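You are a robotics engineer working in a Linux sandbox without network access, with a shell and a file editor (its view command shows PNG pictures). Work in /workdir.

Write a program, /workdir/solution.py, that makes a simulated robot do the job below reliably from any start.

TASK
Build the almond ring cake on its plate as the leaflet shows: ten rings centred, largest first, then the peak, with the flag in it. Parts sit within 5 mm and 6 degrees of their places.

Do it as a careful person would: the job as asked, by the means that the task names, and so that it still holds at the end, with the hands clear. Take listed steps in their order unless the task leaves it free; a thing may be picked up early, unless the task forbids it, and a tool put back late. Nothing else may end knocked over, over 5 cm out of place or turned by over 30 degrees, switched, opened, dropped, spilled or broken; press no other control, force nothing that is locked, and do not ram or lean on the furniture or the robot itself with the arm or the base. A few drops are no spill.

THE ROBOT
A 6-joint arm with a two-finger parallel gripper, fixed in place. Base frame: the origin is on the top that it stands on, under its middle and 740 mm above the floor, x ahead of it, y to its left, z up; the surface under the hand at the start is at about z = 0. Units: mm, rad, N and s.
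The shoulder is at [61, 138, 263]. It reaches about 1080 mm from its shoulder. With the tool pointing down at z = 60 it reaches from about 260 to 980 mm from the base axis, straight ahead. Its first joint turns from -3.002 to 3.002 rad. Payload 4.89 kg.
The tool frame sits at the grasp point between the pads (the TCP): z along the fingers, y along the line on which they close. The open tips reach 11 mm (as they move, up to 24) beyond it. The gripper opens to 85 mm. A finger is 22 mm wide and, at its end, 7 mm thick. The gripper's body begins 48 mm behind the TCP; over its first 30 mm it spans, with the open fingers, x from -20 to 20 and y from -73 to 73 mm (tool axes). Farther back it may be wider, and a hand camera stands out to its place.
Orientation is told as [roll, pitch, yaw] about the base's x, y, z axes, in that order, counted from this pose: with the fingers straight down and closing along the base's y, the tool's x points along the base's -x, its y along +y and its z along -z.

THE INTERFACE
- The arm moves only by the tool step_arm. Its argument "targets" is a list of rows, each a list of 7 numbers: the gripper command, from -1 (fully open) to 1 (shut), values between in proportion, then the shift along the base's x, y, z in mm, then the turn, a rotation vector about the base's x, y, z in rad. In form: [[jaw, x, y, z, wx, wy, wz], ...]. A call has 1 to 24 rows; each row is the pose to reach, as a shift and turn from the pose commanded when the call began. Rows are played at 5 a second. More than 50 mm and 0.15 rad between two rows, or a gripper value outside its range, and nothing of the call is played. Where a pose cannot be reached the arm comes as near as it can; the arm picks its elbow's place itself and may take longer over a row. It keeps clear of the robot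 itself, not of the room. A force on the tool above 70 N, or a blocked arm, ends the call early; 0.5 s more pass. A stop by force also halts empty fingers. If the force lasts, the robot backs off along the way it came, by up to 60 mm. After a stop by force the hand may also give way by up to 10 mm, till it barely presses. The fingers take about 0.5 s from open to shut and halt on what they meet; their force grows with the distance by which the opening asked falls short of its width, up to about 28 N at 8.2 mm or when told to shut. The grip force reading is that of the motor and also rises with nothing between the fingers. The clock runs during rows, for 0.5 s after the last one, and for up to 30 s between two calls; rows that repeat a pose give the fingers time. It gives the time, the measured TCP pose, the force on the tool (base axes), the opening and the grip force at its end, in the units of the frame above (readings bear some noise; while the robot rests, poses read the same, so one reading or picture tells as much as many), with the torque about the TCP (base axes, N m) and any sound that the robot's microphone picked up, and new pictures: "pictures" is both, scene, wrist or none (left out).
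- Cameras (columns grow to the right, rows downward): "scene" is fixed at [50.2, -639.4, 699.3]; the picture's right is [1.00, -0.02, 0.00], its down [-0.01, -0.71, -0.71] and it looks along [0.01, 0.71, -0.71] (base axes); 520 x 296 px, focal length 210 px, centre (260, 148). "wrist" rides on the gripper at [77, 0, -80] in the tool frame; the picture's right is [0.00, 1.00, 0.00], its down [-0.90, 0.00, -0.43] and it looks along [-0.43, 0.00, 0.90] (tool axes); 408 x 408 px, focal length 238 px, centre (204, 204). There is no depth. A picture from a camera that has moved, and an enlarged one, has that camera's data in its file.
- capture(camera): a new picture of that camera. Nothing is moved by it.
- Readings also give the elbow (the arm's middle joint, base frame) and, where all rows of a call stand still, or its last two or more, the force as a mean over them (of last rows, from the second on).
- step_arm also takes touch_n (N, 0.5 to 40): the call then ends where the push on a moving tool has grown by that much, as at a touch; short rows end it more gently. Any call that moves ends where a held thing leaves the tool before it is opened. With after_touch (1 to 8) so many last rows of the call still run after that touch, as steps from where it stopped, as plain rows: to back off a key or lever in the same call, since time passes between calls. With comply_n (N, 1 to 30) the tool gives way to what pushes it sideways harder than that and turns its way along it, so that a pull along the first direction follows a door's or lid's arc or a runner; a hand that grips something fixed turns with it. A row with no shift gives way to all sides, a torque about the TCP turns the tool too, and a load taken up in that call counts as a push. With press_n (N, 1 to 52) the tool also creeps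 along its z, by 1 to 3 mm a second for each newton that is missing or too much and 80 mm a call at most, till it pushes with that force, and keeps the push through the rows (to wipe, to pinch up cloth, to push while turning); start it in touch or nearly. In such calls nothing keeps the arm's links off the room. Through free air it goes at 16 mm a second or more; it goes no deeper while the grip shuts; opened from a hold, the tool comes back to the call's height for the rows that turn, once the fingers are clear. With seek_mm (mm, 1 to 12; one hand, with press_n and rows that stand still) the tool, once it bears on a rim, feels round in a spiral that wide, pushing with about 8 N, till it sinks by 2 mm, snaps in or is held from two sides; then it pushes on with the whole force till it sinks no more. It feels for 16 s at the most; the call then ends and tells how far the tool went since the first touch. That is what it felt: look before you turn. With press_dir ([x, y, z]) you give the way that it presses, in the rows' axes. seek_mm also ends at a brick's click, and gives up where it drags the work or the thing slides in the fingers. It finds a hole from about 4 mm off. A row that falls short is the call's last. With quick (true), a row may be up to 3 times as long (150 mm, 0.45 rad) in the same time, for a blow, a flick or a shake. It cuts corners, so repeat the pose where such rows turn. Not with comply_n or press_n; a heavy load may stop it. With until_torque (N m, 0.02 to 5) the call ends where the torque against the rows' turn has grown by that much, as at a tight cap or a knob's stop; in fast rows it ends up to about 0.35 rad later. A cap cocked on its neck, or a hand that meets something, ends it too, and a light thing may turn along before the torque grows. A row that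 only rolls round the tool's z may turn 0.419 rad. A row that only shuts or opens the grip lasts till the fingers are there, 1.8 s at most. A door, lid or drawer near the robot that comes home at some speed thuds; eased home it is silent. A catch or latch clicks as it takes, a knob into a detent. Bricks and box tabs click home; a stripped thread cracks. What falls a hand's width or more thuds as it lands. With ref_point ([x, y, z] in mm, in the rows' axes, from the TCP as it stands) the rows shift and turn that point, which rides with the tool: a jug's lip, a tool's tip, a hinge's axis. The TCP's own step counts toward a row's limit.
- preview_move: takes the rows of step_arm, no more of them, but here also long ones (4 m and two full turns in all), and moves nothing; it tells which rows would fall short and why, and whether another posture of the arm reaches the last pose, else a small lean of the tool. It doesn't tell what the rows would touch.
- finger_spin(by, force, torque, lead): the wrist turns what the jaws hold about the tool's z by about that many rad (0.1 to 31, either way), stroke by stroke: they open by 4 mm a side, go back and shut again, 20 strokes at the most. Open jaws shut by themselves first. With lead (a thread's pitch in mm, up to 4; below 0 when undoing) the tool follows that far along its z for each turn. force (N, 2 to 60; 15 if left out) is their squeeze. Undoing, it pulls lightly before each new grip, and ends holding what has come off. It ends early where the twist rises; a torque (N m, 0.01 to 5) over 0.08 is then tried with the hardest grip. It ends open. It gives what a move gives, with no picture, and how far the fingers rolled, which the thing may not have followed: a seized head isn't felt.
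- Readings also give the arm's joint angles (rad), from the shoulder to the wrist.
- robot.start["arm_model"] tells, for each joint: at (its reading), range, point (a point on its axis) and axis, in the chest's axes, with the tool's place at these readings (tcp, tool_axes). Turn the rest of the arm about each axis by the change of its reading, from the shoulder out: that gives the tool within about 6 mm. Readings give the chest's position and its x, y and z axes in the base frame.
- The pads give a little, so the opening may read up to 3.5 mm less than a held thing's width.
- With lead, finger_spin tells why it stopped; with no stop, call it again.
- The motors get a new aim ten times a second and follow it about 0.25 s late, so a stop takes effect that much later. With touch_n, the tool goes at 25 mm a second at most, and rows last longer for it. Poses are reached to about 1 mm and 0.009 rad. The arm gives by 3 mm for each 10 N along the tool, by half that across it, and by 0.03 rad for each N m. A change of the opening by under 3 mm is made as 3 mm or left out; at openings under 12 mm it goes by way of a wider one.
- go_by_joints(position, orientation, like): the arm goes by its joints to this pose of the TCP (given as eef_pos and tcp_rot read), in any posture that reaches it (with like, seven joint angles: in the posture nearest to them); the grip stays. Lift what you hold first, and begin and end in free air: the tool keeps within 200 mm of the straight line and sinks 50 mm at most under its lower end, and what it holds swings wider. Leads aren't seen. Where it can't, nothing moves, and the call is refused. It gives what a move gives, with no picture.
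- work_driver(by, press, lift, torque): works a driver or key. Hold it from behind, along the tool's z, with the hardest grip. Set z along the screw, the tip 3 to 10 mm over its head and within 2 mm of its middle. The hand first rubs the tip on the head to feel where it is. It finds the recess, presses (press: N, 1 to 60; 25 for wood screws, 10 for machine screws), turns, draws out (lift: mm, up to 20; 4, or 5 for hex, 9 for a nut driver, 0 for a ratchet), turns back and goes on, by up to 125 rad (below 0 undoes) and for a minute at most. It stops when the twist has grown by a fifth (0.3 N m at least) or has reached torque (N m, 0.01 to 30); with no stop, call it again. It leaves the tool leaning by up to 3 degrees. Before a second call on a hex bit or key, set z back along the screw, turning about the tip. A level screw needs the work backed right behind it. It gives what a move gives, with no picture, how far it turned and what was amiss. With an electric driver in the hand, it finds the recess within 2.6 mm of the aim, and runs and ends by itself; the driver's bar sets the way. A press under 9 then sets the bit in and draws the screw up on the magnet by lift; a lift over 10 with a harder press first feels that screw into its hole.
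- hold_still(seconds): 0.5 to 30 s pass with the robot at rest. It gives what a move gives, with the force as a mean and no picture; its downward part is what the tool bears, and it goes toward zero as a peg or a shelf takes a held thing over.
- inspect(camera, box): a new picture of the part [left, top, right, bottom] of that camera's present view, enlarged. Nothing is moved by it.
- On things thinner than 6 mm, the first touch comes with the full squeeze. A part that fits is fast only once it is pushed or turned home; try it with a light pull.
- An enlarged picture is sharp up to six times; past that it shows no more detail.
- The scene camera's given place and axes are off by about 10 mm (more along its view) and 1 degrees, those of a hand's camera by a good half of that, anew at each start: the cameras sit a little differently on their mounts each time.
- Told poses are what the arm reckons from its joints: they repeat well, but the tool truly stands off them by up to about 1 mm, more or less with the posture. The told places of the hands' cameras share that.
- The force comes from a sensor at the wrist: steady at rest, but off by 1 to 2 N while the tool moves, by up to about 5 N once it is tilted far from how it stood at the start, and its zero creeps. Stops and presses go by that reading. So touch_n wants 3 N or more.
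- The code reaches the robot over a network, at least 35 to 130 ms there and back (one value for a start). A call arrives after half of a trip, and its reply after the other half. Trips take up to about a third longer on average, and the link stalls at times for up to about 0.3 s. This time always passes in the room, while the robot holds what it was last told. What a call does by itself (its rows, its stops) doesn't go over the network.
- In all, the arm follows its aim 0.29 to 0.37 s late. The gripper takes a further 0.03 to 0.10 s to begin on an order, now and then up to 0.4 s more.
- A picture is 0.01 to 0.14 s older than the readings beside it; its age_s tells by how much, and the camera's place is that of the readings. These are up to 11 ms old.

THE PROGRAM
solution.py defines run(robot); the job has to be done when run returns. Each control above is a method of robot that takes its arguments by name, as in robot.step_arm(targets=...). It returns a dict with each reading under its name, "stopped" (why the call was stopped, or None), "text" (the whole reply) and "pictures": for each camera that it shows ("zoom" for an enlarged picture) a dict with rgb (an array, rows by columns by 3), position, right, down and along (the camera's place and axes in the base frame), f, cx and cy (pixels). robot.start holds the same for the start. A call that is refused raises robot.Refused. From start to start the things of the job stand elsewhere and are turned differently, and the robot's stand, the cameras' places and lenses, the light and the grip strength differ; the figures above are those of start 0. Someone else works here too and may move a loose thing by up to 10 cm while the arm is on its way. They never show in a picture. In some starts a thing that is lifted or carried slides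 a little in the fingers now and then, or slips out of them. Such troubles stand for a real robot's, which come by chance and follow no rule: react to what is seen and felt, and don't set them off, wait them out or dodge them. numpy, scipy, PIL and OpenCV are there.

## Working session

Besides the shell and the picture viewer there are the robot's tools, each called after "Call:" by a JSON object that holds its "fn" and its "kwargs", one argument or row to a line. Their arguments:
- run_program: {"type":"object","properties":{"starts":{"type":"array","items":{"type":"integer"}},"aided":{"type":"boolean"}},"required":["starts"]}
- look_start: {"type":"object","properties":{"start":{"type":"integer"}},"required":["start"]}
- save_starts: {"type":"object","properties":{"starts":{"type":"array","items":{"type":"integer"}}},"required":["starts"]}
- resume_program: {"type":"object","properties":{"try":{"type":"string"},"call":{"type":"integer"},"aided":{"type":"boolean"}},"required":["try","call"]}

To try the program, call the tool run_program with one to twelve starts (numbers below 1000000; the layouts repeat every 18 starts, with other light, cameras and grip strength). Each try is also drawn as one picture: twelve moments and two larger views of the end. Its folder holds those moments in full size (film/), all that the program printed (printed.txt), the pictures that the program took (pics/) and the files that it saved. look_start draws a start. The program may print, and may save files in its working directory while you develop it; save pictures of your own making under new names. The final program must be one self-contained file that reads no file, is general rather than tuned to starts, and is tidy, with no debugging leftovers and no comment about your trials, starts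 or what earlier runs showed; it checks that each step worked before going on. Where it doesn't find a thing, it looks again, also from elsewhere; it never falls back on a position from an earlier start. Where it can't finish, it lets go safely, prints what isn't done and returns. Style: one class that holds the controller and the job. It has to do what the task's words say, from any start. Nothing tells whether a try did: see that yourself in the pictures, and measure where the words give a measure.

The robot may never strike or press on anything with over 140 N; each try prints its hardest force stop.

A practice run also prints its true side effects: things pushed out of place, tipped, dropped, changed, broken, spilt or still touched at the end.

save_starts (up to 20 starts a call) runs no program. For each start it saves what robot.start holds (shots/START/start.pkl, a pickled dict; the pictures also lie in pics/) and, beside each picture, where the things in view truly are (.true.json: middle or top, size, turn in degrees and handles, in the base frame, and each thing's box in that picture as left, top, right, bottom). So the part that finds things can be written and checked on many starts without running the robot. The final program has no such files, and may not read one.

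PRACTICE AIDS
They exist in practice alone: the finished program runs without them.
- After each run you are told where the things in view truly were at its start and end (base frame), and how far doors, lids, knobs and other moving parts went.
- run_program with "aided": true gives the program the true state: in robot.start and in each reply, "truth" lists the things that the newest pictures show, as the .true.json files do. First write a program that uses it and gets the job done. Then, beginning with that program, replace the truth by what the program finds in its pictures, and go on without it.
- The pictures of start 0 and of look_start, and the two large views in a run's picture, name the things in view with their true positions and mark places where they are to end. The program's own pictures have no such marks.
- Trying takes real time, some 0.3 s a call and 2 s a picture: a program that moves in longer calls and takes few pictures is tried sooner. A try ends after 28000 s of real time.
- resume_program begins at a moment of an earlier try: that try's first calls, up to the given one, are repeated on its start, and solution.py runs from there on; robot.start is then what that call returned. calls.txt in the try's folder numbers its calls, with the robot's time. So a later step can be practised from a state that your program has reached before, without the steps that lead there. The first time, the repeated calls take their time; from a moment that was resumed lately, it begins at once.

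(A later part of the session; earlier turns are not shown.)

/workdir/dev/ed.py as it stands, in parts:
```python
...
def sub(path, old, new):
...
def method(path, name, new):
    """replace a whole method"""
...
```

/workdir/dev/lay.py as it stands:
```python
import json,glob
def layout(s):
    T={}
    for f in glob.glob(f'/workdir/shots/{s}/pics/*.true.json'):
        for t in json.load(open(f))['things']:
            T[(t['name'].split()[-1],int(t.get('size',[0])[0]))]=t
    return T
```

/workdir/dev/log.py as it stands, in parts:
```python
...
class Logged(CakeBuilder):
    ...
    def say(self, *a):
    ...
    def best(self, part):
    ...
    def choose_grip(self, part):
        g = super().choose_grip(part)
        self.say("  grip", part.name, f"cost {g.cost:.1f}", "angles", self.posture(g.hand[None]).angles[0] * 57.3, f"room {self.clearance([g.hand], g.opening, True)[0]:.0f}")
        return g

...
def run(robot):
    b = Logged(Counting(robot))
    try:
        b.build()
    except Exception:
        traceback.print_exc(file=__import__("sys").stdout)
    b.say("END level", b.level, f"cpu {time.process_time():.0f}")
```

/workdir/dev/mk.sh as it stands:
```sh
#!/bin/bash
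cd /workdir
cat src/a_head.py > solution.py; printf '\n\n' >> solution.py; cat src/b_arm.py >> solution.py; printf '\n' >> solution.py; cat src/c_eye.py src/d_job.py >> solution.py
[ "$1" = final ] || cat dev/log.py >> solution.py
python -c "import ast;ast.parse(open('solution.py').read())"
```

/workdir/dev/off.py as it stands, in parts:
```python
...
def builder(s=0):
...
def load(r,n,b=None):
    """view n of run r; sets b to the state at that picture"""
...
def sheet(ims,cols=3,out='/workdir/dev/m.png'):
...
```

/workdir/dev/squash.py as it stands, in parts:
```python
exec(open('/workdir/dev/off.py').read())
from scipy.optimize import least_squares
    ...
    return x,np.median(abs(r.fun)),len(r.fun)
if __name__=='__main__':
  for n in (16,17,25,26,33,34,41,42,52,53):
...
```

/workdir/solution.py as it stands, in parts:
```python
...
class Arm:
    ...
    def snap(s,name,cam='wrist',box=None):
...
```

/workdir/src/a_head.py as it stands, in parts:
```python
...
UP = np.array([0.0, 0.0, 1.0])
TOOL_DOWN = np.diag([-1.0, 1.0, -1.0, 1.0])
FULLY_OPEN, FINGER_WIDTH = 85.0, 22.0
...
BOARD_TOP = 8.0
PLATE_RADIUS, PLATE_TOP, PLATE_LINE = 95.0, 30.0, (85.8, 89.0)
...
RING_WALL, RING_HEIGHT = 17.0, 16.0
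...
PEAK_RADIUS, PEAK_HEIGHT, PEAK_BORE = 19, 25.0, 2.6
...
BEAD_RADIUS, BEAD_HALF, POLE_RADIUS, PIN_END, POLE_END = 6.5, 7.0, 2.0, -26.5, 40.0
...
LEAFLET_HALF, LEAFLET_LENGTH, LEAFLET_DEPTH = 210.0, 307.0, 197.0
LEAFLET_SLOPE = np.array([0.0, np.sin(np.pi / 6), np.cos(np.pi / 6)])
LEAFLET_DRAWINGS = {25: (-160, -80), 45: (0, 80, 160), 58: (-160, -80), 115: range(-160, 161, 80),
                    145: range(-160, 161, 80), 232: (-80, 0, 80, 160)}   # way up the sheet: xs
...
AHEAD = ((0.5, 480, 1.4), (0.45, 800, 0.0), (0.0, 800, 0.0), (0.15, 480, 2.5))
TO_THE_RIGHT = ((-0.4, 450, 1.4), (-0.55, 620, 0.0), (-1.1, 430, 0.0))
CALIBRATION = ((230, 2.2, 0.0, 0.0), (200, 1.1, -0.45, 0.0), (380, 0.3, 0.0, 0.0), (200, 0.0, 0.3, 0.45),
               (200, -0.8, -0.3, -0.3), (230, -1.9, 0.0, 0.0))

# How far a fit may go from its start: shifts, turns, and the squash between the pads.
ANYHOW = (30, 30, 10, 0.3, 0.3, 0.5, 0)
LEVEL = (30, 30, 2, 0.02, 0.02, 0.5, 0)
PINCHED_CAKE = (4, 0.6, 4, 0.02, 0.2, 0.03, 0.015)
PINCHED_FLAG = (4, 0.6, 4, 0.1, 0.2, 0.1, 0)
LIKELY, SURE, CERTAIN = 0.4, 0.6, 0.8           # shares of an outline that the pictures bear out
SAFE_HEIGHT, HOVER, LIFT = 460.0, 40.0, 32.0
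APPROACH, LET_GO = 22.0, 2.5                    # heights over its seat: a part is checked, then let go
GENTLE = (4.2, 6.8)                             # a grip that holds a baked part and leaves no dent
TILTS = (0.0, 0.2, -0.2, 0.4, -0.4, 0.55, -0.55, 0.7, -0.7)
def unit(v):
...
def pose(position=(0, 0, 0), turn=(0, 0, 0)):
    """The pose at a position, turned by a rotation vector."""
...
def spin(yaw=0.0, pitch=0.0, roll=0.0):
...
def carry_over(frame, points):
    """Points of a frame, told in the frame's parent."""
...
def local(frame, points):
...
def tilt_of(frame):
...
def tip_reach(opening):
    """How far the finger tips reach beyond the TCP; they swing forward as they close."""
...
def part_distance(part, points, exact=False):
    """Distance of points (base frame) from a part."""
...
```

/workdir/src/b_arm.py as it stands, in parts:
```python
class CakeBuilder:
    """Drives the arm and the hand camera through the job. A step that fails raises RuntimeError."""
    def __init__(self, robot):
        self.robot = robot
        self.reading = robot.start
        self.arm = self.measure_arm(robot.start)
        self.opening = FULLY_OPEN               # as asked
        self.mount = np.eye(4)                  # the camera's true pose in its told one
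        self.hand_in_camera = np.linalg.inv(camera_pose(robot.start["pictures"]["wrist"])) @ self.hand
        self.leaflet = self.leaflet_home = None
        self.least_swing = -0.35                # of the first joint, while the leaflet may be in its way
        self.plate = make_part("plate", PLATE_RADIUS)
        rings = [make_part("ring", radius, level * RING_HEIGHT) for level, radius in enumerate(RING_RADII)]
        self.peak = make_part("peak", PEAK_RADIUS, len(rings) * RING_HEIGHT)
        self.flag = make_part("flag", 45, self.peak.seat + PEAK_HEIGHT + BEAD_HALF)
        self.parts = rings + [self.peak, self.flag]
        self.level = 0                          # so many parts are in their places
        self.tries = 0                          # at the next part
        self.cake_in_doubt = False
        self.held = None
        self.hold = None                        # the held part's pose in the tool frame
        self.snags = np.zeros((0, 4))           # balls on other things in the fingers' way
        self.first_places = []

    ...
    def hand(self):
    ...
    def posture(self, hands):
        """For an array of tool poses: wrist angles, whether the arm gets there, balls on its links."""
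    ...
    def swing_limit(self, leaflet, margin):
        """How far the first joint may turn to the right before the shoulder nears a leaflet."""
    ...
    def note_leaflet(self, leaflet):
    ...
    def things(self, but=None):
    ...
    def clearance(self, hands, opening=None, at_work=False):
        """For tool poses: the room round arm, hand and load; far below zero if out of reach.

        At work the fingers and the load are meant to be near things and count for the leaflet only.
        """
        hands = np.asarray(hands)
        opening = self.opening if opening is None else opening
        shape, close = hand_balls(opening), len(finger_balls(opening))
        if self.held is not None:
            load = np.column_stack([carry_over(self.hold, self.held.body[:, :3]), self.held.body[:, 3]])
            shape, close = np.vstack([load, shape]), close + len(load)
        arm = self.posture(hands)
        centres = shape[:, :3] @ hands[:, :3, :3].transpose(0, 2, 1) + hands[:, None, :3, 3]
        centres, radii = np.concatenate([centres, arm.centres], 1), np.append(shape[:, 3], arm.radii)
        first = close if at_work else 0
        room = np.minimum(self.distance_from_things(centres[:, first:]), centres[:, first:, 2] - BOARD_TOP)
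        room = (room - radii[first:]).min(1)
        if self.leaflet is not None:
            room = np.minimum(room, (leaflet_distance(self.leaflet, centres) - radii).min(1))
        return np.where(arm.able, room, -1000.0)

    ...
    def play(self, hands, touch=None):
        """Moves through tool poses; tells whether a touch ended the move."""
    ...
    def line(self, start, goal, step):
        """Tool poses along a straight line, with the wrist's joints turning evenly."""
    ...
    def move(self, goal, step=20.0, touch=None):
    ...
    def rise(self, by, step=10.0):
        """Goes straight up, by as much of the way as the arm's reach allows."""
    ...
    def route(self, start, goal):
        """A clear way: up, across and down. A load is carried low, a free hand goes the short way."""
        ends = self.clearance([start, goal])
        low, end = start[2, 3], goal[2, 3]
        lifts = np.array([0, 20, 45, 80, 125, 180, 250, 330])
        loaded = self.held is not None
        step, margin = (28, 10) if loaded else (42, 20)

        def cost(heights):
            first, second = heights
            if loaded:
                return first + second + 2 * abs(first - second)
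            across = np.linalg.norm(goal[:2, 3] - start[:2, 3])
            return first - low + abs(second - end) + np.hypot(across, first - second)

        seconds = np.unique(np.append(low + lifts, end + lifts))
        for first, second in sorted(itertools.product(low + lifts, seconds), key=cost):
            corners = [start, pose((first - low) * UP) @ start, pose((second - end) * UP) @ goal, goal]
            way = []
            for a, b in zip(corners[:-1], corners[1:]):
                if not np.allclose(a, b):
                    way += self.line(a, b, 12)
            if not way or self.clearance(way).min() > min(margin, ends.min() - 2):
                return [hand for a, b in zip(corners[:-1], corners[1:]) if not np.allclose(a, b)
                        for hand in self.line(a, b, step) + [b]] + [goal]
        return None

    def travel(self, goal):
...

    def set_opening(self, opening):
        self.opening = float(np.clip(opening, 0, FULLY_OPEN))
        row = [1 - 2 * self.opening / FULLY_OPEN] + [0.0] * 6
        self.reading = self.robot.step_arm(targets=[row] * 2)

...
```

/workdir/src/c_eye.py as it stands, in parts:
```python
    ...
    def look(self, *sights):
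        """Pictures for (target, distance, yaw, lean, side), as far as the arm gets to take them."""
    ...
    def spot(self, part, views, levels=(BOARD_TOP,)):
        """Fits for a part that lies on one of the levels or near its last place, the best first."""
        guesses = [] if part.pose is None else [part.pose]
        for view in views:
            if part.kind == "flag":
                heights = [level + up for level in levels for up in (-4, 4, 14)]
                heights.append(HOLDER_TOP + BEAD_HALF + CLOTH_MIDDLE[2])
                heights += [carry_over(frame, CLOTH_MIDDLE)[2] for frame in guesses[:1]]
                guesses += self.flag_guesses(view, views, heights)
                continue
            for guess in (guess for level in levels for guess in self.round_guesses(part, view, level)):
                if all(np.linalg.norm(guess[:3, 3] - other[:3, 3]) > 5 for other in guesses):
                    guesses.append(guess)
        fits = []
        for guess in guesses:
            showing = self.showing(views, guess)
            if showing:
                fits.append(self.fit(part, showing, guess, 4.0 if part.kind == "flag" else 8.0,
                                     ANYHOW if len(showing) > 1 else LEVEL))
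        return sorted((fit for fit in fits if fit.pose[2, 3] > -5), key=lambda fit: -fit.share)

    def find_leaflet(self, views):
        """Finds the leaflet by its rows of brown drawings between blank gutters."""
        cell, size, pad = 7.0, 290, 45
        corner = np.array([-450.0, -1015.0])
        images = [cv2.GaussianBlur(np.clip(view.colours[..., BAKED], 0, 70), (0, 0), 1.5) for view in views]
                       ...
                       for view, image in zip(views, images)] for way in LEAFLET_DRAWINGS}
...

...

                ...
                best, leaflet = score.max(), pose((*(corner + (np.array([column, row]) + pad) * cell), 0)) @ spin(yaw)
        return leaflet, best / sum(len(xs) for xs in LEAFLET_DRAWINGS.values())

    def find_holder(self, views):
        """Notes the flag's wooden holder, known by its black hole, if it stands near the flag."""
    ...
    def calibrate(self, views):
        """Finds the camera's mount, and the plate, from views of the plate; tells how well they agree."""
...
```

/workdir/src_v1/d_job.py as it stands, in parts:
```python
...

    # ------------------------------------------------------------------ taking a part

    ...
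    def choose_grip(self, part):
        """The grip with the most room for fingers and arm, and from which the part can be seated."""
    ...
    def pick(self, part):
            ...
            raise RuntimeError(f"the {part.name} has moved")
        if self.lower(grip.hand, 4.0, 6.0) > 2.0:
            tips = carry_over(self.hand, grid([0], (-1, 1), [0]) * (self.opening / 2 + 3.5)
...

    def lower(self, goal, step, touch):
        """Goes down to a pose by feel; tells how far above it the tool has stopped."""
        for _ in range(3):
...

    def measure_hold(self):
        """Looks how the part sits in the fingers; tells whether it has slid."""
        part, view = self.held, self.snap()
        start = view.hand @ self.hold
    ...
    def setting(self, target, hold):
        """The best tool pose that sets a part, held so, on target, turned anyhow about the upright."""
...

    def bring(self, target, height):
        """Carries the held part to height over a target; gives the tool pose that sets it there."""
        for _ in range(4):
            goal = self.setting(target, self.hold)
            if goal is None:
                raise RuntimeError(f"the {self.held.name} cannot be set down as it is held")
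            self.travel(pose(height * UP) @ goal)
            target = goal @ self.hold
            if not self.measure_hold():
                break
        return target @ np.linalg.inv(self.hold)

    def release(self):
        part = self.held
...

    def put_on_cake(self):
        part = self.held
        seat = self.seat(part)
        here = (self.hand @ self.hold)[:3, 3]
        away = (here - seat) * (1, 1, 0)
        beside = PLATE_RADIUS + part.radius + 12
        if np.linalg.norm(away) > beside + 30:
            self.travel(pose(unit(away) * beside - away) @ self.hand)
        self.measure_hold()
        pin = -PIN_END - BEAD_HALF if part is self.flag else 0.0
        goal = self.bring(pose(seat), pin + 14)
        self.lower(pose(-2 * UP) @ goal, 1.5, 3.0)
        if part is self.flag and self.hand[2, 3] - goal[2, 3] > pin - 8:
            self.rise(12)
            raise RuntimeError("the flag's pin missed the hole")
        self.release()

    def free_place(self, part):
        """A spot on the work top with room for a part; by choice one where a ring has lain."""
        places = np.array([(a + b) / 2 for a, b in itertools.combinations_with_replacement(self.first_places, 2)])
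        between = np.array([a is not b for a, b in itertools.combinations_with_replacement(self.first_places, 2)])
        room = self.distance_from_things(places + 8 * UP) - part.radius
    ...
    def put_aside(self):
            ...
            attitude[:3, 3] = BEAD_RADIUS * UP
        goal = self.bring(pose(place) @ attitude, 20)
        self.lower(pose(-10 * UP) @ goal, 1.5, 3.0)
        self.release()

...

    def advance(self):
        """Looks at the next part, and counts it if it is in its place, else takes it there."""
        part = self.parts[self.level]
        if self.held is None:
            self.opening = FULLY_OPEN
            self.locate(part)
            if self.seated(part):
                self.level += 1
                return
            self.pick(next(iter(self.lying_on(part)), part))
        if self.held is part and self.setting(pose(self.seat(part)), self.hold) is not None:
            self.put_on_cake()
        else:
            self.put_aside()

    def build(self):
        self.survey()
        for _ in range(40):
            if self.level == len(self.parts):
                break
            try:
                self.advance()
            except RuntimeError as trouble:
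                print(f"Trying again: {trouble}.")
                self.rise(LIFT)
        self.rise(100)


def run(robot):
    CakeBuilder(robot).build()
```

View /workdir/dev/m.png

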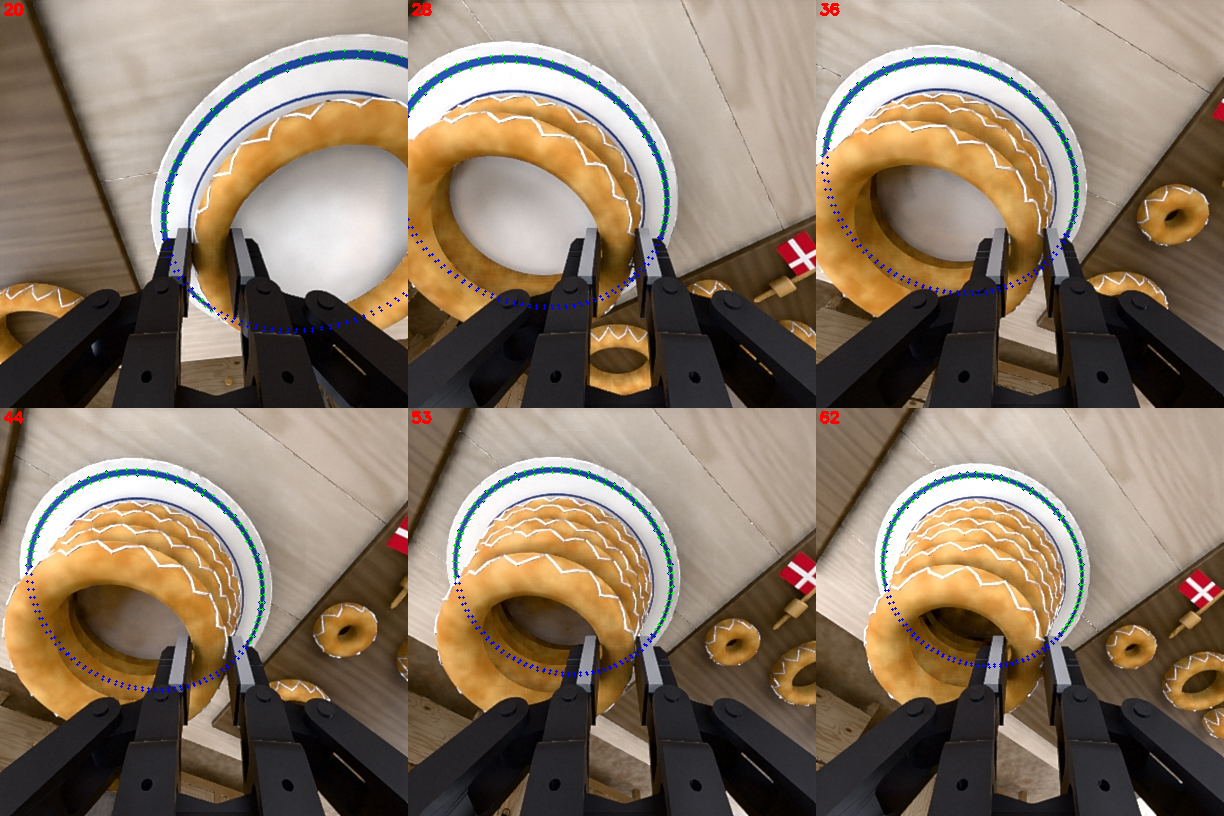

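```bash
cd /workdir; python - <<'E'
exec(open('dev/ed.py').read())
s=open(D).read()
i=s.index('    # ------------------------------------------------------------------ taking a part')
head='''
    # ------------------------------------------------------------------ the first look, the leaflet

    def overview(self, places, swing=0.0):
        """Pictures of the work top from high up."""
        return self.look(*[(self.arm.base * (1, 1, 0) + spin(heading + swing)[:3, 0] * distance, 560, yaw, 0, 0)
                           for heading, distance, yaw in places])

    def survey(self):
        """Finds leaflet and plate, calibrates the camera, makes room for the arm, finds the parts."""
        self.rise(max(SAFE_HEIGHT - self.hand[2, 3], 1), 40)
        views = []
        for swing in (0.0, 0.3, 0.6):
            views += self.overview(AHEAD, swing)
            leaflet = self.find_leaflet(views)
            plates = [fit for fit in self.spot(self.plate, views, [PLATE_TOP]) if fit.share > 0.2]
            if plates and leaflet is not None:
                break
        else:
            raise LookupError("the plate or the leaflet is not to be seen")
        self.note_leaflet(leaflet)
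        self.plate.pose = pose((*plates[0].pose[:2, 3], PLATE_TOP))
        for turn in (0.0, 0.3, -0.3):
            middle = self.plate.pose[:3, 3]
            close = self.look(*[(middle + (0, aside, 0), distance, yaw + turn, lean, side)
                                for aside, distance, yaw, lean, side in CALIBRATION])
            if len(close) > 4 and self.calibrate(close) > SURE:
                break
        else:
            raise LookupError("the pictures of the plate do not agree")
        self.recheck_leaflet(views, 0.0)
        self.leaflet_home = self.leaflet
        views = self.make_room() or views
        self.take_stock(views + self.overview(TO_THE_RIGHT), self.parts)
        self.first_places = [part.pose[:3, 3].copy() for part in self.things()
                             if part.kind == "ring" and tilt_of(part.pose) < 0.1]

    def recheck_leaflet(self, views, slack):
        leaflet = self.find_leaflet(views)
        if leaflet is not None and np.linalg.norm((leaflet - self.leaflet)[:3, 3]) > slack:
            self.note_leaflet(leaflet)

    def shift_leaflet(self, by):
        """Takes the leaflet by its top edge, moves it along itself just off the table, and looks."""
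        edge = self.leaflet @ pose(LEAFLET_LENGTH * LEAFLET_SLOPE) @ spin(0, 0, -np.pi / 6)
        way, back = pose(by * self.leaflet[:3, 0]), pose((0, 0, -70))
        grips = np.array([edge @ spin(0, lean) @ spin(turn) @ TOOL_DOWN
                          for lean in (0, 0.2, -0.2, 0.4, -0.4, 0.6, -0.6) for turn in (0, np.pi)])
        grips = grips[np.min([self.clearance(hands @ back, 60) for hands in (grips, way @ grips)], 0) > 15]
        grips = grips[self.posture(grips).able & self.posture(way @ grips).able]
        if not len(grips):
            raise LookupError("the leaflet is in the arm's way and cannot be taken")
        grip = grips[abs(self.posture(grips[:2]).angles[:, 3]).argmin()]
        self.opening = 60.0
        self.travel(grip @ back)
        if not self.move(grip, 5.0, 4.0):
            self.set_opening(0, 4)
            self.move(pose(3 * UP) @ grip, 2.0)
            self.move(pose(3 * UP) @ way @ grip, 5.0, 6.0)
            self.move(pose(-3 * UP) @ self.hand, 1.5, 4.0)
            self.note_leaflet(pose((self.hand - grip)[:3, 3] * (1, 1, 0)) @ self.leaflet)
            self.set_opening(60.0, 4)
        self.move(self.hand @ back, 12.0)
        self.opening = FULLY_OPEN
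        views = self.overview(AHEAD)
        self.recheck_leaflet(views, 15.0)
        return views

    def make_room(self):
        """Moves the leaflet out of the shoulder's sweep; gives the pictures taken after that."""
        views = []
        for _ in range(3):
            if self.least_swing <= -np.pi:
                break
            views = self.shift_leaflet(min(range(-300, 301, 3), key=lambda by: (
                self.swing_limit(self.leaflet @ pose((by, 0, 0)), 10.0), abs(by))))
        return views

    def put_leaflet_back(self):
        for _ in range(3):
            by = local(self.leaflet, self.leaflet_home[:3, 3])[0]
            if abs(by) < 20:
                break
            self.shift_leaflet(by)

    # ------------------------------------------------------------------ keeping track of the parts

    def seat(self, part):
        """The point where a part belongs."""
        if part is self.flag:
            return carry_over(self.peak.pose, (PEAK_HEIGHT + BEAD_HALF) * UP)
        return self.plate.pose[:3, 3] + part.seat * UP

    def seated(self, part, slack):
        off = part.pose[:3, 3] - self.seat(part)
        return np.hypot(off[0], off[1]) < slack and abs(off[2]) < 3.5 and tilt_of(part.pose) < 0.09

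    def on_plate(self, part, beyond=0.0):
        return np.linalg.norm((part.pose - self.plate.pose)[:2, 3]) < PLATE_RADIUS + beyond

    def loose(self):
        return [part for part in self.parts[self.level:] if part is not self.held]

    def take_stock(self, views, parts):
        """Notes where the views show the parts; each place goes to the part that fits it best."""
        finds = [(fit, part) for part in parts for fit in self.spot(part, views) if fit.share > LIKELY]
        taken = []
        for fit, part in sorted(finds, key=lambda find: -find[0].share):
            rivals = [other for other in taken if other is part or self.flag not in (part, other)
                      and np.linalg.norm((other.pose - fit.pose)[:3, 3]) < 12]
            if not rivals:
                part.pose = fit.pose
                taken.append(part)

    def levels(self, part):
        """The heights on which a part may lie."""
        return sorted({BOARD_TOP, PLATE_TOP, max(round(part.pose[2, 3]), 0)})

    def close_look(self, part, yaw):
        """Measures a part near its last known place; tells whether it is there."""
        target = carry_over(part.pose, 10 * UP)
        sides = (0.6, 0.0, -0.6) if self.on_plate(part) else (0.5, 0.0)
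        views = self.look(*[(target, 150 + 1.5 * min(part.radius, 70), yaw, 0.0, side) for side in sides])
        if len(views) < 2:
            return False
        found = self.fit(part, views, part.pose, 5.0, ANYHOW)
        if found.share < CERTAIN:
            found = max([found] + self.spot(part, views, self.levels(part)), key=lambda fit: fit.share)
        if found.share < SURE:
            return False
        moved = np.linalg.norm((found.pose - part.pose)[:3, 3]) > 25
        part.pose = found.pose
        if moved:
            return self.close_look(part, yaw)
        if not self.seated(part, 5.0):
            self.check_neighbours(part, views)
        return True

    def check_neighbours(self, part, views):
        """Brings up to date the places of the loose parts round a part."""
        missing = []
        for other in self.loose():
            showing = [] if other is part or other.pose is None else self.showing(views, other.pose)
            if showing:
                found = self.fit(other, showing, other.pose, 6.0, ANYHOW if len(showing) > 1 else LEVEL)
                if found.share > SURE:
                    other.pose = found.pose
                elif found.seen > 60:
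                    missing.append(other)
        self.take_stock(views, missing)
        if part is self.flag:
            self.find_holder(views)

    def locate(self, part):
        """Finds a part: where it was, else round that place, else anywhere on the work top."""
        for attempt, yaw in enumerate((0.0, 1.2, -1.2, 0.0, 0.6)):
            if attempt == 1 and part.pose is not None:
                views = self.look(*[(part.pose[:3, 3], 400, yaw, 0.0, side) for side in (0.4, -0.4)])
                fits = self.spot(part, views, self.levels(part))
                if fits and fits[0].share > LIKELY:
                    part.pose = fits[0].pose
            elif attempt > 1 or part.pose is None:
                self.take_stock(self.overview(AHEAD + TO_THE_RIGHT, 0.2 * yaw), self.loose())
            if part.pose is not None and self.close_look(part, yaw):
                return
        raise LookupError(f"the {part.name} is not to be found")

    def inspect_cake(self):
        """Looks at the cake from all sides; goes back to the first part that is out of its place."""
        target = self.plate.pose[:3, 3] + self.level * RING_HEIGHT / 2 * UP
        views = self.look(*[(target, 300, *angles) for angles in ALL_SIDES])
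        plates = [fit for fit in self.spot(self.plate, views, [PLATE_TOP]) if fit.share > SURE]
        if not plates:
            raise RuntimeError("the plate is not to be seen")
        shift = (plates[0].pose - self.plate.pose)[:3, 3] * (1, 1, 0)
        for part in [self.plate] + self.parts[:self.level]:
            part.pose = pose(shift) @ part.pose
        for level, part in reversed(list(enumerate(self.parts[:self.level]))):
            found = self.fit(part, views, part.pose, 6.0, ANYHOW if level == self.level - 1 else LEVEL)
            if found.share > SURE:
                part.pose = found.pose
            if not self.seated(part, 4.5) or (found.share < LIKELY and level == self.level - 1):
                self.level = level
        self.cake_in_doubt = False

    def lying_on(self, part):
        """Loose parts that rest on this one."""
        body = carry_over(part.pose, part.body[:, :3])
        above = []
        for other in self.loose():
            if other is not part and other.pose is not None:
                touching = part_distance(other, body) < part.body[:, 3] + 3
                if touching.any() and part_distance(other, body + 10 * UP).min() < part.body[:, 3].max() - 5:
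                    above.append(other)
        return above

'''
open(D,'w').write(head+s[i:])
sub(A,'''CALIBRATION = ((230, 2.2, 0.0, 0.0), (200, 1.1, -0.45, 0.0), (380, 0.3, 0.0, 0.0), (200, 0.0, 0.3, 0.45),
               (200, -0.8, -0.3, -0.3), (230, -1.9, 0.0, 0.0))
''','''CALIBRATION = ((0, 230, 2.2, 0, 0), (0, 200, 1.1, -0.45, 0), (0, 380, 0.3, 0, 0), (0, 200, 0, 0.3, 0.45),
               (120, 280, 0, 0, 0), (-120, 280, 0, 0, 0), (0, 200, -0.8, -0.3, -0.3), (0, 230, -1.9, 0, 0))
ALL_SIDES = ((0, 0, 0.8), (0, 0.6, 0), (0, 0, -0.8), (0, -0.7, 0))
''')
sub(C,'''        return leaflet, best / sum(len(xs) for xs in LEAFLET_DRAWINGS.values())''','''        return leaflet if best > 15 * sum(len(xs) for xs in LEAFLET_DRAWINGS.values()) else None''')
method(B,'set_opening','''
    def set_opening(self, opening, rows=2):
        self.opening = float(np.clip(opening, 0, FULLY_OPEN))
        row = [1 - 2 * self.opening / FULLY_OPEN] + [0.0] * 6
        self.reading = self.robot.step_arm(targets=[row] * rows)
''')
method(D,'lower','''
    def lower(self, goal, step):
        """Goes down to a pose, the last of the way by feel; tells how far above it the tool stops."""
        near = pose(min(8.0, (self.hand - goal)[2, 3]) * UP) @ goal
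        self.play(self.line(self.hand, near, 5.0) + self.line(near, goal, step) + [goal], TOUCH)
        return self.hand[2, 3] - goal[2, 3]
''')
sub(D,'if self.lower(grip.hand, 4.0, 6.0) > 2.0:','if self.lower(grip.hand, 3.0) > 2.0:')
sub(A,'''GENTLE = ''','''TOUCH = 4.0
GENTLE = ''')
method(D,'measure_hold','''
    def measure_hold(self, view):
        """Finds how the part sits in the fingers; tells whether it has slid."""
        part = self.held
        part.pose = start = view.hand @ self.hold
        doubt = PINCHED_FLAG if part is self.flag else PINCHED_CAKE
        found = self.fit(part, [view], start, 3.0, doubt)
        if found.share < CERTAIN:
            pinch_point = view.hand @ pose((tip_reach(view.opening) - 5) * UP)
            starts = [pinch_point @ pose((x, 0, z), (0, turn, 0)) @ np.linalg.inv(pinch_point) @ start
                      for x, z, turn in itertools.product((-5, 0, 5), (0, 5), (-0.2, 0, 0.2))]
            found = max([found] + [self.fit(part, [view], each, 5.0, doubt) for each in starts],
                        key=lambda fit: fit.share)
        slides = carry_over(found.pose, part.body[:, :3]) - carry_over(start, part.body[:, :3])
        if found.share < SURE or np.linalg.norm(slides, axis=1).mean() < (0.7 if part is self.flag else 1.8):
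            return False
        part.pose, self.hold = found.pose, np.linalg.inv(view.hand) @ found.pose
        return True
''')
method(D,'bring','''
    def bring(self, target, height):
        """Carries the held part over a target; gives the tool pose that sets it there, and a view."""
        for _ in range(4):
            goal = self.setting(target, self.hold)
            if goal is None:
                raise RuntimeError(f"the {self.held.name} cannot be set down as it is held")
            self.travel(pose(height * UP) @ goal)
            target, view = goal @ self.hold, self.snap()
            if not self.measure_hold(view):
                break
        return target @ np.linalg.inv(self.hold), view
''')
method(D,'put_on_cake','''
    def put_on_cake(self):
        """Lets the part go just above its seat, so that nothing presses on the cake."""
        part = self.held
        seat = self.seat(part)
        away = ((self.hand @ self.hold)[:3, 3] - seat) * (1, 1, 0)
        beside = PLATE_RADIUS + part.radius + 12
        if np.linalg.norm(away) > beside + 30:
            self.travel(pose(unit(away) * beside - away) @ self.hand)
        self.measure_hold(self.snap())
        pin = -PIN_END - BEAD_HALF if part is self.flag else 0.0
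        goal, view = self.bring(pose(seat), max(APPROACH, pin + 12))
        plate = self.fit(self.plate, [view], self.plate.pose, 5.0, LEVEL)
        if plate.seen > 40 and (plate.share < LIKELY or np.linalg.norm((plate.pose - self.plate.pose)[:2, 3]) > 3):
            self.cake_in_doubt = True
            raise RuntimeError("the plate has moved")
        if self.lower(pose((6.0 if pin else LET_GO) * UP) @ goal, 1.6) > 6:
            self.cake_in_doubt |= self.tries > 2
            raise RuntimeError(f"the {part.name} met something above its place")
        self.release()
''')
sub(D,'''            self.measure_hold()
            now =''','''            self.measure_hold(self.snap())
            now =''')
sub(D,'''        goal = self.bring(pose(place) @ attitude, 20)
        self.lower(pose(-10 * UP) @ goal, 1.5, 3.0)
''','''        goal, _ = self.bring(pose(place) @ attitude, APPROACH)
        self.lower(pose(LET_GO * UP) @ goal, 1.6)
''')
s=open(D).read()
i=s.index('    def advance(')
open(D,'w').write(s[:i]+'''    def advance(self):
        """Counts the next part if it is in its place, else does the next step towards that."""
        part = self.parts[self.level]
        self.tries += 1
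        if self.held is None:
            self.opening = FULLY_OPEN
            self.locate(part)
            if self.seated(part, min(2.5 + 0.25 * self.tries, 4.0)) and not self.cake_in_doubt:
                self.level, self.tries = self.level + 1, 0
                return
            if self.cake_in_doubt and (self.seated(part, 5.0) or not self.on_plate(part)):
                self.inspect_cake()
                return
            off = part.pose[:3, 3] - self.seat(part)
            self.cake_in_doubt |= self.on_plate(part) and (np.linalg.norm(off) > 8)
            while self.lying_on(part):
                part = self.lying_on(part)[0]
            self.pick(part)
        part = self.parts[self.level]
        if self.held is part and not self.cake_in_doubt and self.setting(pose(self.seat(part)), self.hold) is not None:
            self.put_on_cake()
        else:
            self.put_aside()

    def build(self):
        for _ in range(120):
            try:
                if self.level < len(self.parts):
                    self.advance()
                    continue
                self.inspect_cake()
                if self.level == len(self.parts):
                    return
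            except RuntimeError as trouble:
                print(f"Trying again: {trouble}.")
                self.rise(LIFT)
            if self.tries > 20:
                break
        raise LookupError("it will not stay in its place")

    def attempt(self, step):
        try:
            step()
        except (LookupError, RuntimeError, self.robot.Refused) as trouble:
            print(f"Stopped: {trouble}.")
            return False
        return True

    def work(self):
        """Does the job, or as much of it as can be done, and leaves the hand empty and clear."""
        if self.attempt(self.survey):
            self.attempt(self.build)
        if self.held is not None and not self.attempt(self.put_aside):
            self.held = None
            self.set_opening(FULLY_OPEN)
        if self.leaflet_home is not None and not self.attempt(self.put_leaflet_back):
            print("Not done: the leaflet is not back in its place.")
        self.attempt(lambda: self.rise(max(SAFE_HEIGHT - self.hand[2, 3], 1), 30))
        if self.level < len(self.parts):
            print("Not done: " + ", ".join(part.name for part in self.parts[self.level:]) + ".")


def run(robot):
    CakeBuilder(robot).work()
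''')
# logger
sub(L,'''    def measure_hold(self):
        self.fits = []
        r = super().measure_hold()''','''    def measure_hold(self, view):
        self.fits = []
        r = super().measure_hold(view)''')
sub(L,'''    def lower(self, goal, step, touch):
        r = super().lower(goal, step, touch)''','''    def shift_leaflet(self, by):
        self.say("shift leaflet", f"{by:.0f}", self.leaf())
        r = super().shift_leaflet(by)
        self.say("shifted", self.leaf())
        return r

    def leaf(self):
        c = carry_over(self.leaflet, [0, 96.5, 133])
        s = f"{c} {np.degrees(np.arctan2(self.leaflet[1, 0], self.leaflet[0, 0])):.1f} limit {self.least_swing:.2f}"
        for t in self.robot.capture(camera="scene").get("truth") or []:
            if "leaflet" in t["name"]:
                s += f" true {t['centre']} {t['yaw']} {t['tilt']}"
        return s

    def inspect_cake(self):
        self.fits = []
        level = self.level
        super().inspect_cake()
        self.say("inspect", level, "->", self.level, " ".join(f"{f.share:.2f}/{f.seen}" for f in self.fits[len(self.fits) - level:]))
        self.say("   offs", " ".join(f"{np.linalg.norm((p.pose[:3, 3] - self.seat(p))[:2]):.1f}" for p in self.parts[:level]))

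    def lower(self, goal, step):
        r = super().lower(goal, step)''')
sub(L,'b.build()','b.work()')
E
dev/mk.sh; grep -n "self.look(" solution.py | cut -c1-140
```

```text
847:        return self.look(*[(self.arm.base * (1, 1, 0) + spin(heading + swing)[:3, 0] * distance, 560, yaw, 0, 0)
866:            close = self.look(*[(middle + (0, aside, 0), distance, yaw + turn, lean, side)
964:        views = self.look(*[(target, 150 + 1.5 * min(part.radius, 70), yaw, 0.0, side) for side in sides])
999:                views = self.look(*[(part.pose[:3, 3], 400, yaw, 0.0, side) for side in (0.4, -0.4)])
1012:        views = self.look(*[(target, 300, *angles) for angles in ALL_SIDES])
```

```bash
cd /workdir; wc -l src/*; python - <<'E'
exec(open('dev/ed.py').read())
sub(C,'''        return sorted((fit for fit in fits if fit.pose[2, 3] > -5), key=lambda fit: -fit.share)
''','''        return sorted((fit for fit in fits if self.possible(part, fit.pose)), key=lambda fit: -fit.share)

    def possible(self, part, frame):
        """Whether a part could be there without sinking into the table, the plate or the cake."""
        if part is self.plate:
            return True
        body = carry_over(frame, part.body[:, :3])
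        gaps = [part_distance(other, body, exact=True) for other in [self.plate] + self.parts[:self.level]
                if other is not part]
        return (np.min(gaps + [body[:, 2]], axis=0) - part.body[:, 3]).min() > -6
''')
E
cat > dev/plan.py <<'E'
exec(open('/workdir/dev/off.py').read()); exec(open('/workdir/dev/lay.py').read())
class Fake(CakeBuilder):
    """no robot: moves happen at once"""
    n=0
    @property
    def hand(self): return self.h if hasattr(self,'h') else CakeBuilder.hand.fget(self)
    def play(self,hands,touch=None):
        hands=list(hands); P=self.posture(np.array(hands))
        if not P.able.all(): print('   UNABLE rows',(~P.able).sum())
        self.h=hands[-1]; return False
    def set_opening(self,o,rows=2): self.opening=o
    def snap(self): self.n+=1; return None
    def recheck_leaflet(self,v,s): pass
def true_poses(b,s):
    T=layout(s)
    for p in [b.plate]+b.parts:
        t=next((t for k,t in T.items() if k[0]==p.kind and (p.kind!='ring' or abs(k[1]+1-2*p.radius)<3)),None)
        if t is None: continue
        c=np.array(t['centre'])
        if p.kind=='plate': p.pose=pose((*c[:2],30))
        elif p.kind=='flag': p.t=t
        else: p.pose=pose(c-(0,0,8 if p.kind=='ring' else 13))
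    t=[v for k,v in T.items() if k[0]=='leaflet'][0]
    return pose((*t['centre'][:2],0))@spin(np.radians(t['yaw']))@pose((0,-96.5,0))
if __name__=='__main__':
  for s in map(int,sys.argv[1:]):
    b=Fake(Record(start=pickle.load(open(f'/workdir/shots/{s}/start.pkl','rb'))))
    b.rise(max(SAFE_HEIGHT-b.hand[2,3],1),40)
    out=f'{s}: ahead {len(b.overview(AHEAD))}'
    Lf=true_poses(b,s); b.note_leaflet(Lf); b.leaflet_home=Lf
    m=b.plate.pose[:3,3]
    out+=f' limit {b.least_swing:.2f} cal {len(b.look(*[(m+(0,a,0),d,y,l,sd) for a,d,y,l,sd in CALIBRATION]))}'
    v=b.make_room(); out+=f' by {local(Lf,b.leaflet[:3,3])[0]:.0f} views {len(v)}+{len(b.overview(TO_THE_RIGHT))} |'
    for p in b.parts[:-1]:
        if p.pose is None: out+=' ?'; p.pose=pose(b.seat(p)); b.level+=1; continue
        n1=len(b.look(*[(p.pose[:3,3],150+1.5*p.radius,0,0,sd) for sd in (.5,0)]))
        try:
            g=b.choose_grip(p); b.opening=g.opening; b.travel(pose(HOVER*UP)@g.hand); b.h=pose(LIFT*UP)@g.hand
            b.held,b.hold=p,np.linalg.inv(g.hand)@p.pose
            goal=b.setting(pose(b.seat(p)),b.hold); b.travel(pose(APPROACH*UP)@goal)
            out+=f' {g.cost:.1f}'
        except Exception as e: out+=f' [{e}]'
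        b.held=None; p.pose=pose(b.seat(p)); b.level+=1; b.opening=85; b.h=pose(30*UP)@b.h
        n2=len(b.look(*[(p.pose[:3,3],150+1.5*p.radius,0,0,sd) for sd in (.6,0,-.6)]))
        if (n1,n2)!=(2,3): out+=f'({n1},{n2})'
    out+=f' insp {len(b.look(*[(m+90*UP,300,*a) for a in ALL_SIDES]))}'
    b.put_leaflet_back(); out+=f' back {local(Lf,b.leaflet[:3,3])[0]:.0f}'
    print(out,flush=True)
E
(python dev/plan.py 0 1 2 3 4 5 6 7 8 > /tmp/p1 2>&1 &  python dev/plan.py 9 10 11 12 13 14 15 16 17 > /tmp/p2 2>&1; wait); cat /tmp/p1 /tmp/p2
```

```text
  308 src/a_head.py
  215 src/b_arm.py
  315 src/c_eye.py
  453 src/d_job.py
 1291 total
0: ahead 4 limit -0.67 cal 8 by 15 views 4+3 | 0.0 0.0 0.0 0.0 0.0 0.0 0.0 0.0 0.6 0.0 0.0 insp 4 back 15
1: ahead 4 limit -0.81 cal 8 by 30 views 4+3 | 0.0 0.0 0.0 0.0 0.0 0.0 0.0 0.0 0.0 0.0 0.0 insp 4 back 0
2: ahead 4 limit -0.65 cal 8 by 39 views 4+3 | 0.0 0.0 0.0 0.0 0.0 0.0 0.0 0.0 0.0 0.0 0.0 insp 4 back 0
3: ahead 4 limit -0.70 cal 8 by 69 views 4+3 | 0.0 0.0 0.0 0.0 0.0 0.0 0.0 0.0 0.6 0.0 0.0 insp 4 back 0
4: ahead 4 limit -0.68 cal 8 by 102 views 4+3 | 0.0 0.0 0.0 0.0 0.0 0.0 0.0 0.0 0.6 0.0 0.0 insp 4 back 0
   UNABLE rows 1
5: ahead 4 limit -0.49 cal 8 by 57 views 4+3 | 0.0 0.0 0.0 0.0 0.0 0.0 0.0 0.0 0.0 0.0 0.0 insp 4 back 0
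6: ahead 4 limit -0.68 cal 8 by 93 views 4+3 | 0.0 0.0 0.0 0.0 0.0 0.0 0.0 0.0 0.0 0.0 0.0 insp 4 back -0
7: ahead 4 limit -0.56 cal 8 by 102 views 4+3 | 0.0 0.0 0.0 0.0 0.0 0.0 0.0 0.0 0.6 0.0 0.0 insp 4 back 0
Traceback (most recent call last):
  File "/workdir/dev/plan.py", line 28, in <module>
    b.rise(max(SAFE_HEIGHT-b.hand[2,3],1),40)
    ~~~~~~^^^^^^^^^^^^^^^^^^^^^^^^^^^^^^^^^^^
  File "<string>", line 473, in rise
  File "/workdir/dev/plan.py", line 8, in play
    hands=list(hands); P=self.posture(np.array(hands))
                         ~~~~~~~~~~~~^^^^^^^^^^^^^^^^^
  File "<string>", line 359, in posture
IndexError: too many indices for array: array is 1-dimensional, but 3 were indexed
Traceback (most recent call last):
  File "/workdir/dev/plan.py", line 28, in <module>
    b.rise(max(SAFE_HEIGHT-b.hand[2,3],1),40)
    ~~~~~~^^^^^^^^^^^^^^^^^^^^^^^^^^^^^^^^^^^
  File "<string>", line 473, in rise
  File "/workdir/dev/plan.py", line 8, in play
    hands=list(hands); P=self.posture(np.array(hands))
                         ~~~~~~~~~~~~^^^^^^^^^^^^^^^^^
  File "<string>", line 359, in posture
IndexError: too many indices for array: array is 1-dimensional, but 3 were indexed
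```

```bash
cd /workdir; python - <<'E'
import pickle
for s in range(18):
    st=pickle.load(open(f'shots/{s}/start.pkl','rb')); print(s,st['eef_pos'],st['joint angles'])
E
```

```text
0 [621.3, 128.7, 353.3] [-0.009, 0.183, 0.0, 1.607, 1.791, 1.571, -0.01]
1 [581.6, 130.6, 275.1] [-0.007, 0.155, 0.0, 1.852, 2.005, 1.571, -0.005]
2 [428.0, 342.4, 331.4] [0.478, 0.023, 0.0, 1.845, 1.866, 1.569, 0.478]
3 [388.7, 187.5, 286.3] [0.157, -0.264, 0.0, 2.213, 1.95, 1.571, 0.157]
4 [521.0, 248.1, 273.0] [0.236, 0.124, 0.0, 1.894, 2.019, 1.571, 0.236]
5 [537.9, 92.7, 254.2] [-0.087, 0.061, 0.0, 2.019, 2.079, 1.571, -0.087]
6 [556.8, 223.0, 312.9] [0.173, 0.138, 0.0, 1.77, 1.904, 1.571, 0.175]
7 [463.1, 373.8, 333.9] [0.501, 0.133, 0.0, 1.717, 1.852, 1.571, 0.501]
8 [505.3, -107.2, 295.4] [-0.534, -0.058, 0.0, 2.019, 1.963, 1.571, -0.534]
9 [611.2, -89.8, 325.9] [-0.403, 0.159, 0.0, 1.709, 1.868, 1.571, -0.403]
10 [478.0, 200.3, 273.3] [0.154, -0.019, 0.0, 2.046, 2.026, 1.571, 0.152]
11 [451.0, 11.0, 251.9] [-0.323, -0.183, 0.0, 2.251, 2.068, 1.571, -0.323]
12 [554.4, 190.4, 311.7] [0.112, 0.103, 0.0, 1.812, 1.913, 1.573, 0.112]
13 [428.9, 436.8, 330.9] [0.634, 0.187, 0.0, 1.662, 1.848, 1.571, 0.634]
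14 [620.8, 159.8, 352.7] [0.045, 0.201, 0.0, 1.587, 1.787, 1.571, 0.045]
15 [621.9, 140.2, 353.7] [0.01, 0.188, 0.0, 1.6, 1.792, 1.569, 0.01]
16 [534.0, -138.6, 337.2] [-0.56, -0.002, 0.0, 1.854, 1.85, 1.571, -0.562]
17 [406.1, 408.9, 294.4] [0.616, 0.131, 0.0, 1.826, 1.958, 1.571, 0.614]
```

```bash
cd /workdir; python - <<'E'
exec(open('dev/ed.py').read())
sub(B,'''        self.least_swing = -0.35                # of the first joint, while the leaflet may be in its way
''','''        self.least_swing = min(robot.start["joint angles"][0] - 0.05, -0.35)    # till the leaflet is found
''')
sub(B,'''            if not way or self.clearance(way).min() > min(margin, ends.min() - 2):
''','''            room = self.clearance(way + [goal])
            if room[np.isfinite(room).argmax():].min() > min(margin, ends[np.isfinite(ends)].min(initial=99) - 2):
''')
sub(B,'return np.where(arm.able, room, -1000.0)','return np.where(arm.able, room, -np.inf)')
sub(B,'far below zero if out of reach','minus infinity if out of reach')
E
sed -i "s/print('   UNABLE rows',(~P.able).sum())/print('   UNABLE rows',(~P.able).sum(),P.angles[~P.able][0],self.least_swing,np.array(hands)[~P.able][0,:3,3])/" dev/plan.py
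(python dev/plan.py 5 8 9 10 11 12 > /tmp/p1 2>&1 &  python dev/plan.py 13 14 15 16 17 > /tmp/p2 2>&1; wait); cat /tmp/p1 /tmp/p2
```

```text
   UNABLE rows 1 [ 0.3 -0.2 -0.2  0.1] -3.141592653589793 [407.3 202.6 318.2]
5: ahead 4 limit -0.49 cal 8 by 57 views 4+3 | 0.0 0.0 0.0 0.0 0.0 0.0 0.0 0.0 0.0 0.0 0.0 insp 4 back 0
8: ahead 4 limit -0.77 cal 8 by 15 views 4+3 | 0.0 0.0 0.0 0.0 0.0 0.0 0.0 0.0 0.0 0.0 0.0 insp 4 back 15
9: ahead 4 limit -0.86 cal 8 by 36 views 4+3 | 0.0 0.0 0.0 0.0 0.0 0.0 0.0 0.0 0.0 0.0 0.0 insp 4 back 0
10: ahead 4 limit -0.65 cal 8 by 99 views 4+3 | 0.0 0.0 0.0 0.0 0.0 0.0 0.0 0.0 0.0 0.0 0.0 insp 4 back -0
11: ahead 4 limit -0.63 cal 8 by 84 views 4+3 | 0.0 0.0 0.0 0.0 0.0 0.0 0.0 0.0 0.0 0.0 0.0 insp 4 back -0
12: ahead 4 limit -0.74 cal 8 by 39 views 4+3 | 0.0 0.0 0.0 0.0 0.0 0.0 0.0 0.0 0.6 0.0 0.0 insp 4 back 0
13: ahead 4 limit -0.65 cal 8 by 135 views 4+3 | 0.0 0.0 0.0 0.0 0.0 0.0 0.0 0.0 0.0 0.0 0.0 insp 4 back -0
14: ahead 4 limit -0.70 cal 8 by 93 views 4+3 | 0.0 0.0 0.0 0.0 0.0 0.0 0.0 0.0 0.6 0.0 0.0 insp 4 back 0
15: ahead 4 limit -0.58 cal 8 by 99 views 4+3 | 0.0 0.0 0.0 0.0 0.0 0.0 0.0 0.0 0.6 0.0 0.0 insp 4 back -0
16: ahead 4 limit -0.74 cal 8 by 57 views 4+3 | 0.0 0.0 0.0 0.0 0.0 0.0 0.0 0.0 0.0 0.6 0.0 insp 4 back 0
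   UNABLE rows 1 [ 0.3 -0.2 -0.2  0.1] -3.141592653589793 [413.8 195.4 323.4]
17: ahead 4 limit -0.47 cal 8 by 72 views 4+3 | 0.0 0.0 0.0 0.0 0.0 0.0 0.0 0.0 0.0 0.0 0.0 insp 4 back 0
```

```bash
cd /workdir; dev/mk.sh
```

```text
(no output)
```

Call:
{"fn": "run_program", "kwargs": {
  "starts": [13],
  "aided": true
}}

```text
start 13: the program ran to its end; ended at 62 s after 28 calls; force stops 0; side effects: none; picture: runs/019_start13/film.png
truly, at the start (base frame, mm): footed cake plate middle [548.0, 12.0, 15.0], turned 46.0 degrees; almond ring middle [360.0, -384.0, 16.0], turned 42.0 degrees; almond ring middle [969.0, 153.0, 16.0], turned -6.0 degrees; almond ring middle [286.0, -230.0, 16.0], turned 45.0 degrees; almond ring middle [579.0, -227.0, 16.0], turned -111.0 degrees; almond ring middle [807.0, 37.0, 16.0], turned 113.0 degrees; almond ring middle [788.0, 331.0, 16.0], turned 87.0 degrees; almond ring middle [774.0, 173.0, 16.0], turned 45.0 degrees; almond ring middle [437.0, -260.0, 16.0], turned 40.0 degrees; almond ring middle [371.0, -99.0, 16.0], turned 143.0 degrees; almond ring middle [714.0, 99.0, 16.0], turned 65.0 degrees; almond peak middle [711.0, 251.0, 21.0], turned 45.0 degrees; cake flag middle [919.0, 315.0, 6.0], turned 132.0 degrees; blue t-shirt middle [588.0, 622.0, 37.0], its own corners (two of the hem, then the upper outer ends) [[630.0, 643.0, 5.0], [595.0, 601.0, 5.0], [532.0, 539.0, 5.0], [584.0, 691.0, 5.0]], the middle of its top edge [566.0, 602.0, 61.0], 19% lying open; washing basin middle [590.0, 612.0, 43.0], turned 45.0 degrees; ring cake leaflet middle [337.0, 158.0, 133.0], turned 51.0 degrees
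truly, at the end (base frame, mm): footed cake plate middle [548.0, 12.0, 15.0], turned 46.0 degrees; almond ring middle [360.0, -384.0, 16.0], turned 42.0 degrees; almond ring middle [969.0, 153.0, 16.0], turned -6.0 degrees; almond ring middle [286.0, -230.0, 16.0], turned 45.0 degrees; almond ring middle [579.0, -227.0, 16.0], turned -111.0 degrees; almond ring middle [807.0, 37.0, 16.0], turned 113.0 degrees; almond ring middle [788.0, 331.0, 16.0], turned 87.0 degrees; almond ring middle [774.0, 173.0, 16.0], turned 45.0 degrees; almond ring middle [437.0, -260.0, 16.0], turned 40.0 degrees; almond ring middle [371.0, -99.0, 16.0], turned 143.0 degrees; almond ring middle [714.0, 99.0, 16.0], turned 65.0 degrees; ring cake leaflet middle [337.0, 158.0, 133.0], turned 51.0 degrees
Stopped: the plate or the leaflet is not to be seen.
Not done: 140 mm ring, 130 mm ring, 120 mm ring, 110 mm ring, 100 mm ring, 90 mm ring, 80 mm ring, 70 mm ring, 60 mm ring, 50 mm ring, peak, flag.
[62s p12 c28] END level 0 cpu 6
```

```bash
cd /workdir; cut -c1-190 runs/019_start13/printed.txt | grep -v "squeeze\|hold same" | head -90
```

```text
Stopped: the plate or the leaflet is not to be seen.
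Not done: 140 mm ring, 130 mm ring, 120 mm ring, 110 mm ring, 100 mm ring, 90 mm ring, 80 mm ring, 70 mm ring, 60 mm ring, 50 mm ring, peak, flag.
[62s p12 c28] END level 0 cpu 6
```

```bash
cd /workdir; python - <<'E'
exec(open('/workdir/dev/off.py').read())
b=builder(13); vs=[load(19,n,b)[1] for n in range(1,7)]
print(b.find_leaflet(vs[:4]))
print([(round(f.share,2),f.seen,f.pose[:3,3]) for f in b.spot(b.plate,vs[:4],[PLATE_TOP])])
sheet([v.rgb for v in vs])
E
```

```text
[[  0.6  -0.8   0.  418. ]
 [  0.8   0.6   0.   98. ]
 [  0.    0.    1.    0. ]
 [  0.    0.    0.    1. ]]
[(np.float64(0.0), np.int64(283), array([545.9,  11.8,  30. ])), (np.float64(0.0), np.int64(690), array([805.9, 293.8,  30. ])), (np.float64(0.0), np.int64(592), array([835.9, 171.8,  30. ])), (np.float64(0.0), np.int64(0), array([1020. ,  856.6,   30. ])), (np.float64(0.0), np.int64(360), array([832. ,  64.6,  30. ])), (np.float64(0.0), np.int64(121), array([1302. ,  349.6,   30. ])), (np.float64(0.0), np.int64(681), array([812. , 291.6,  30. ]))]
```

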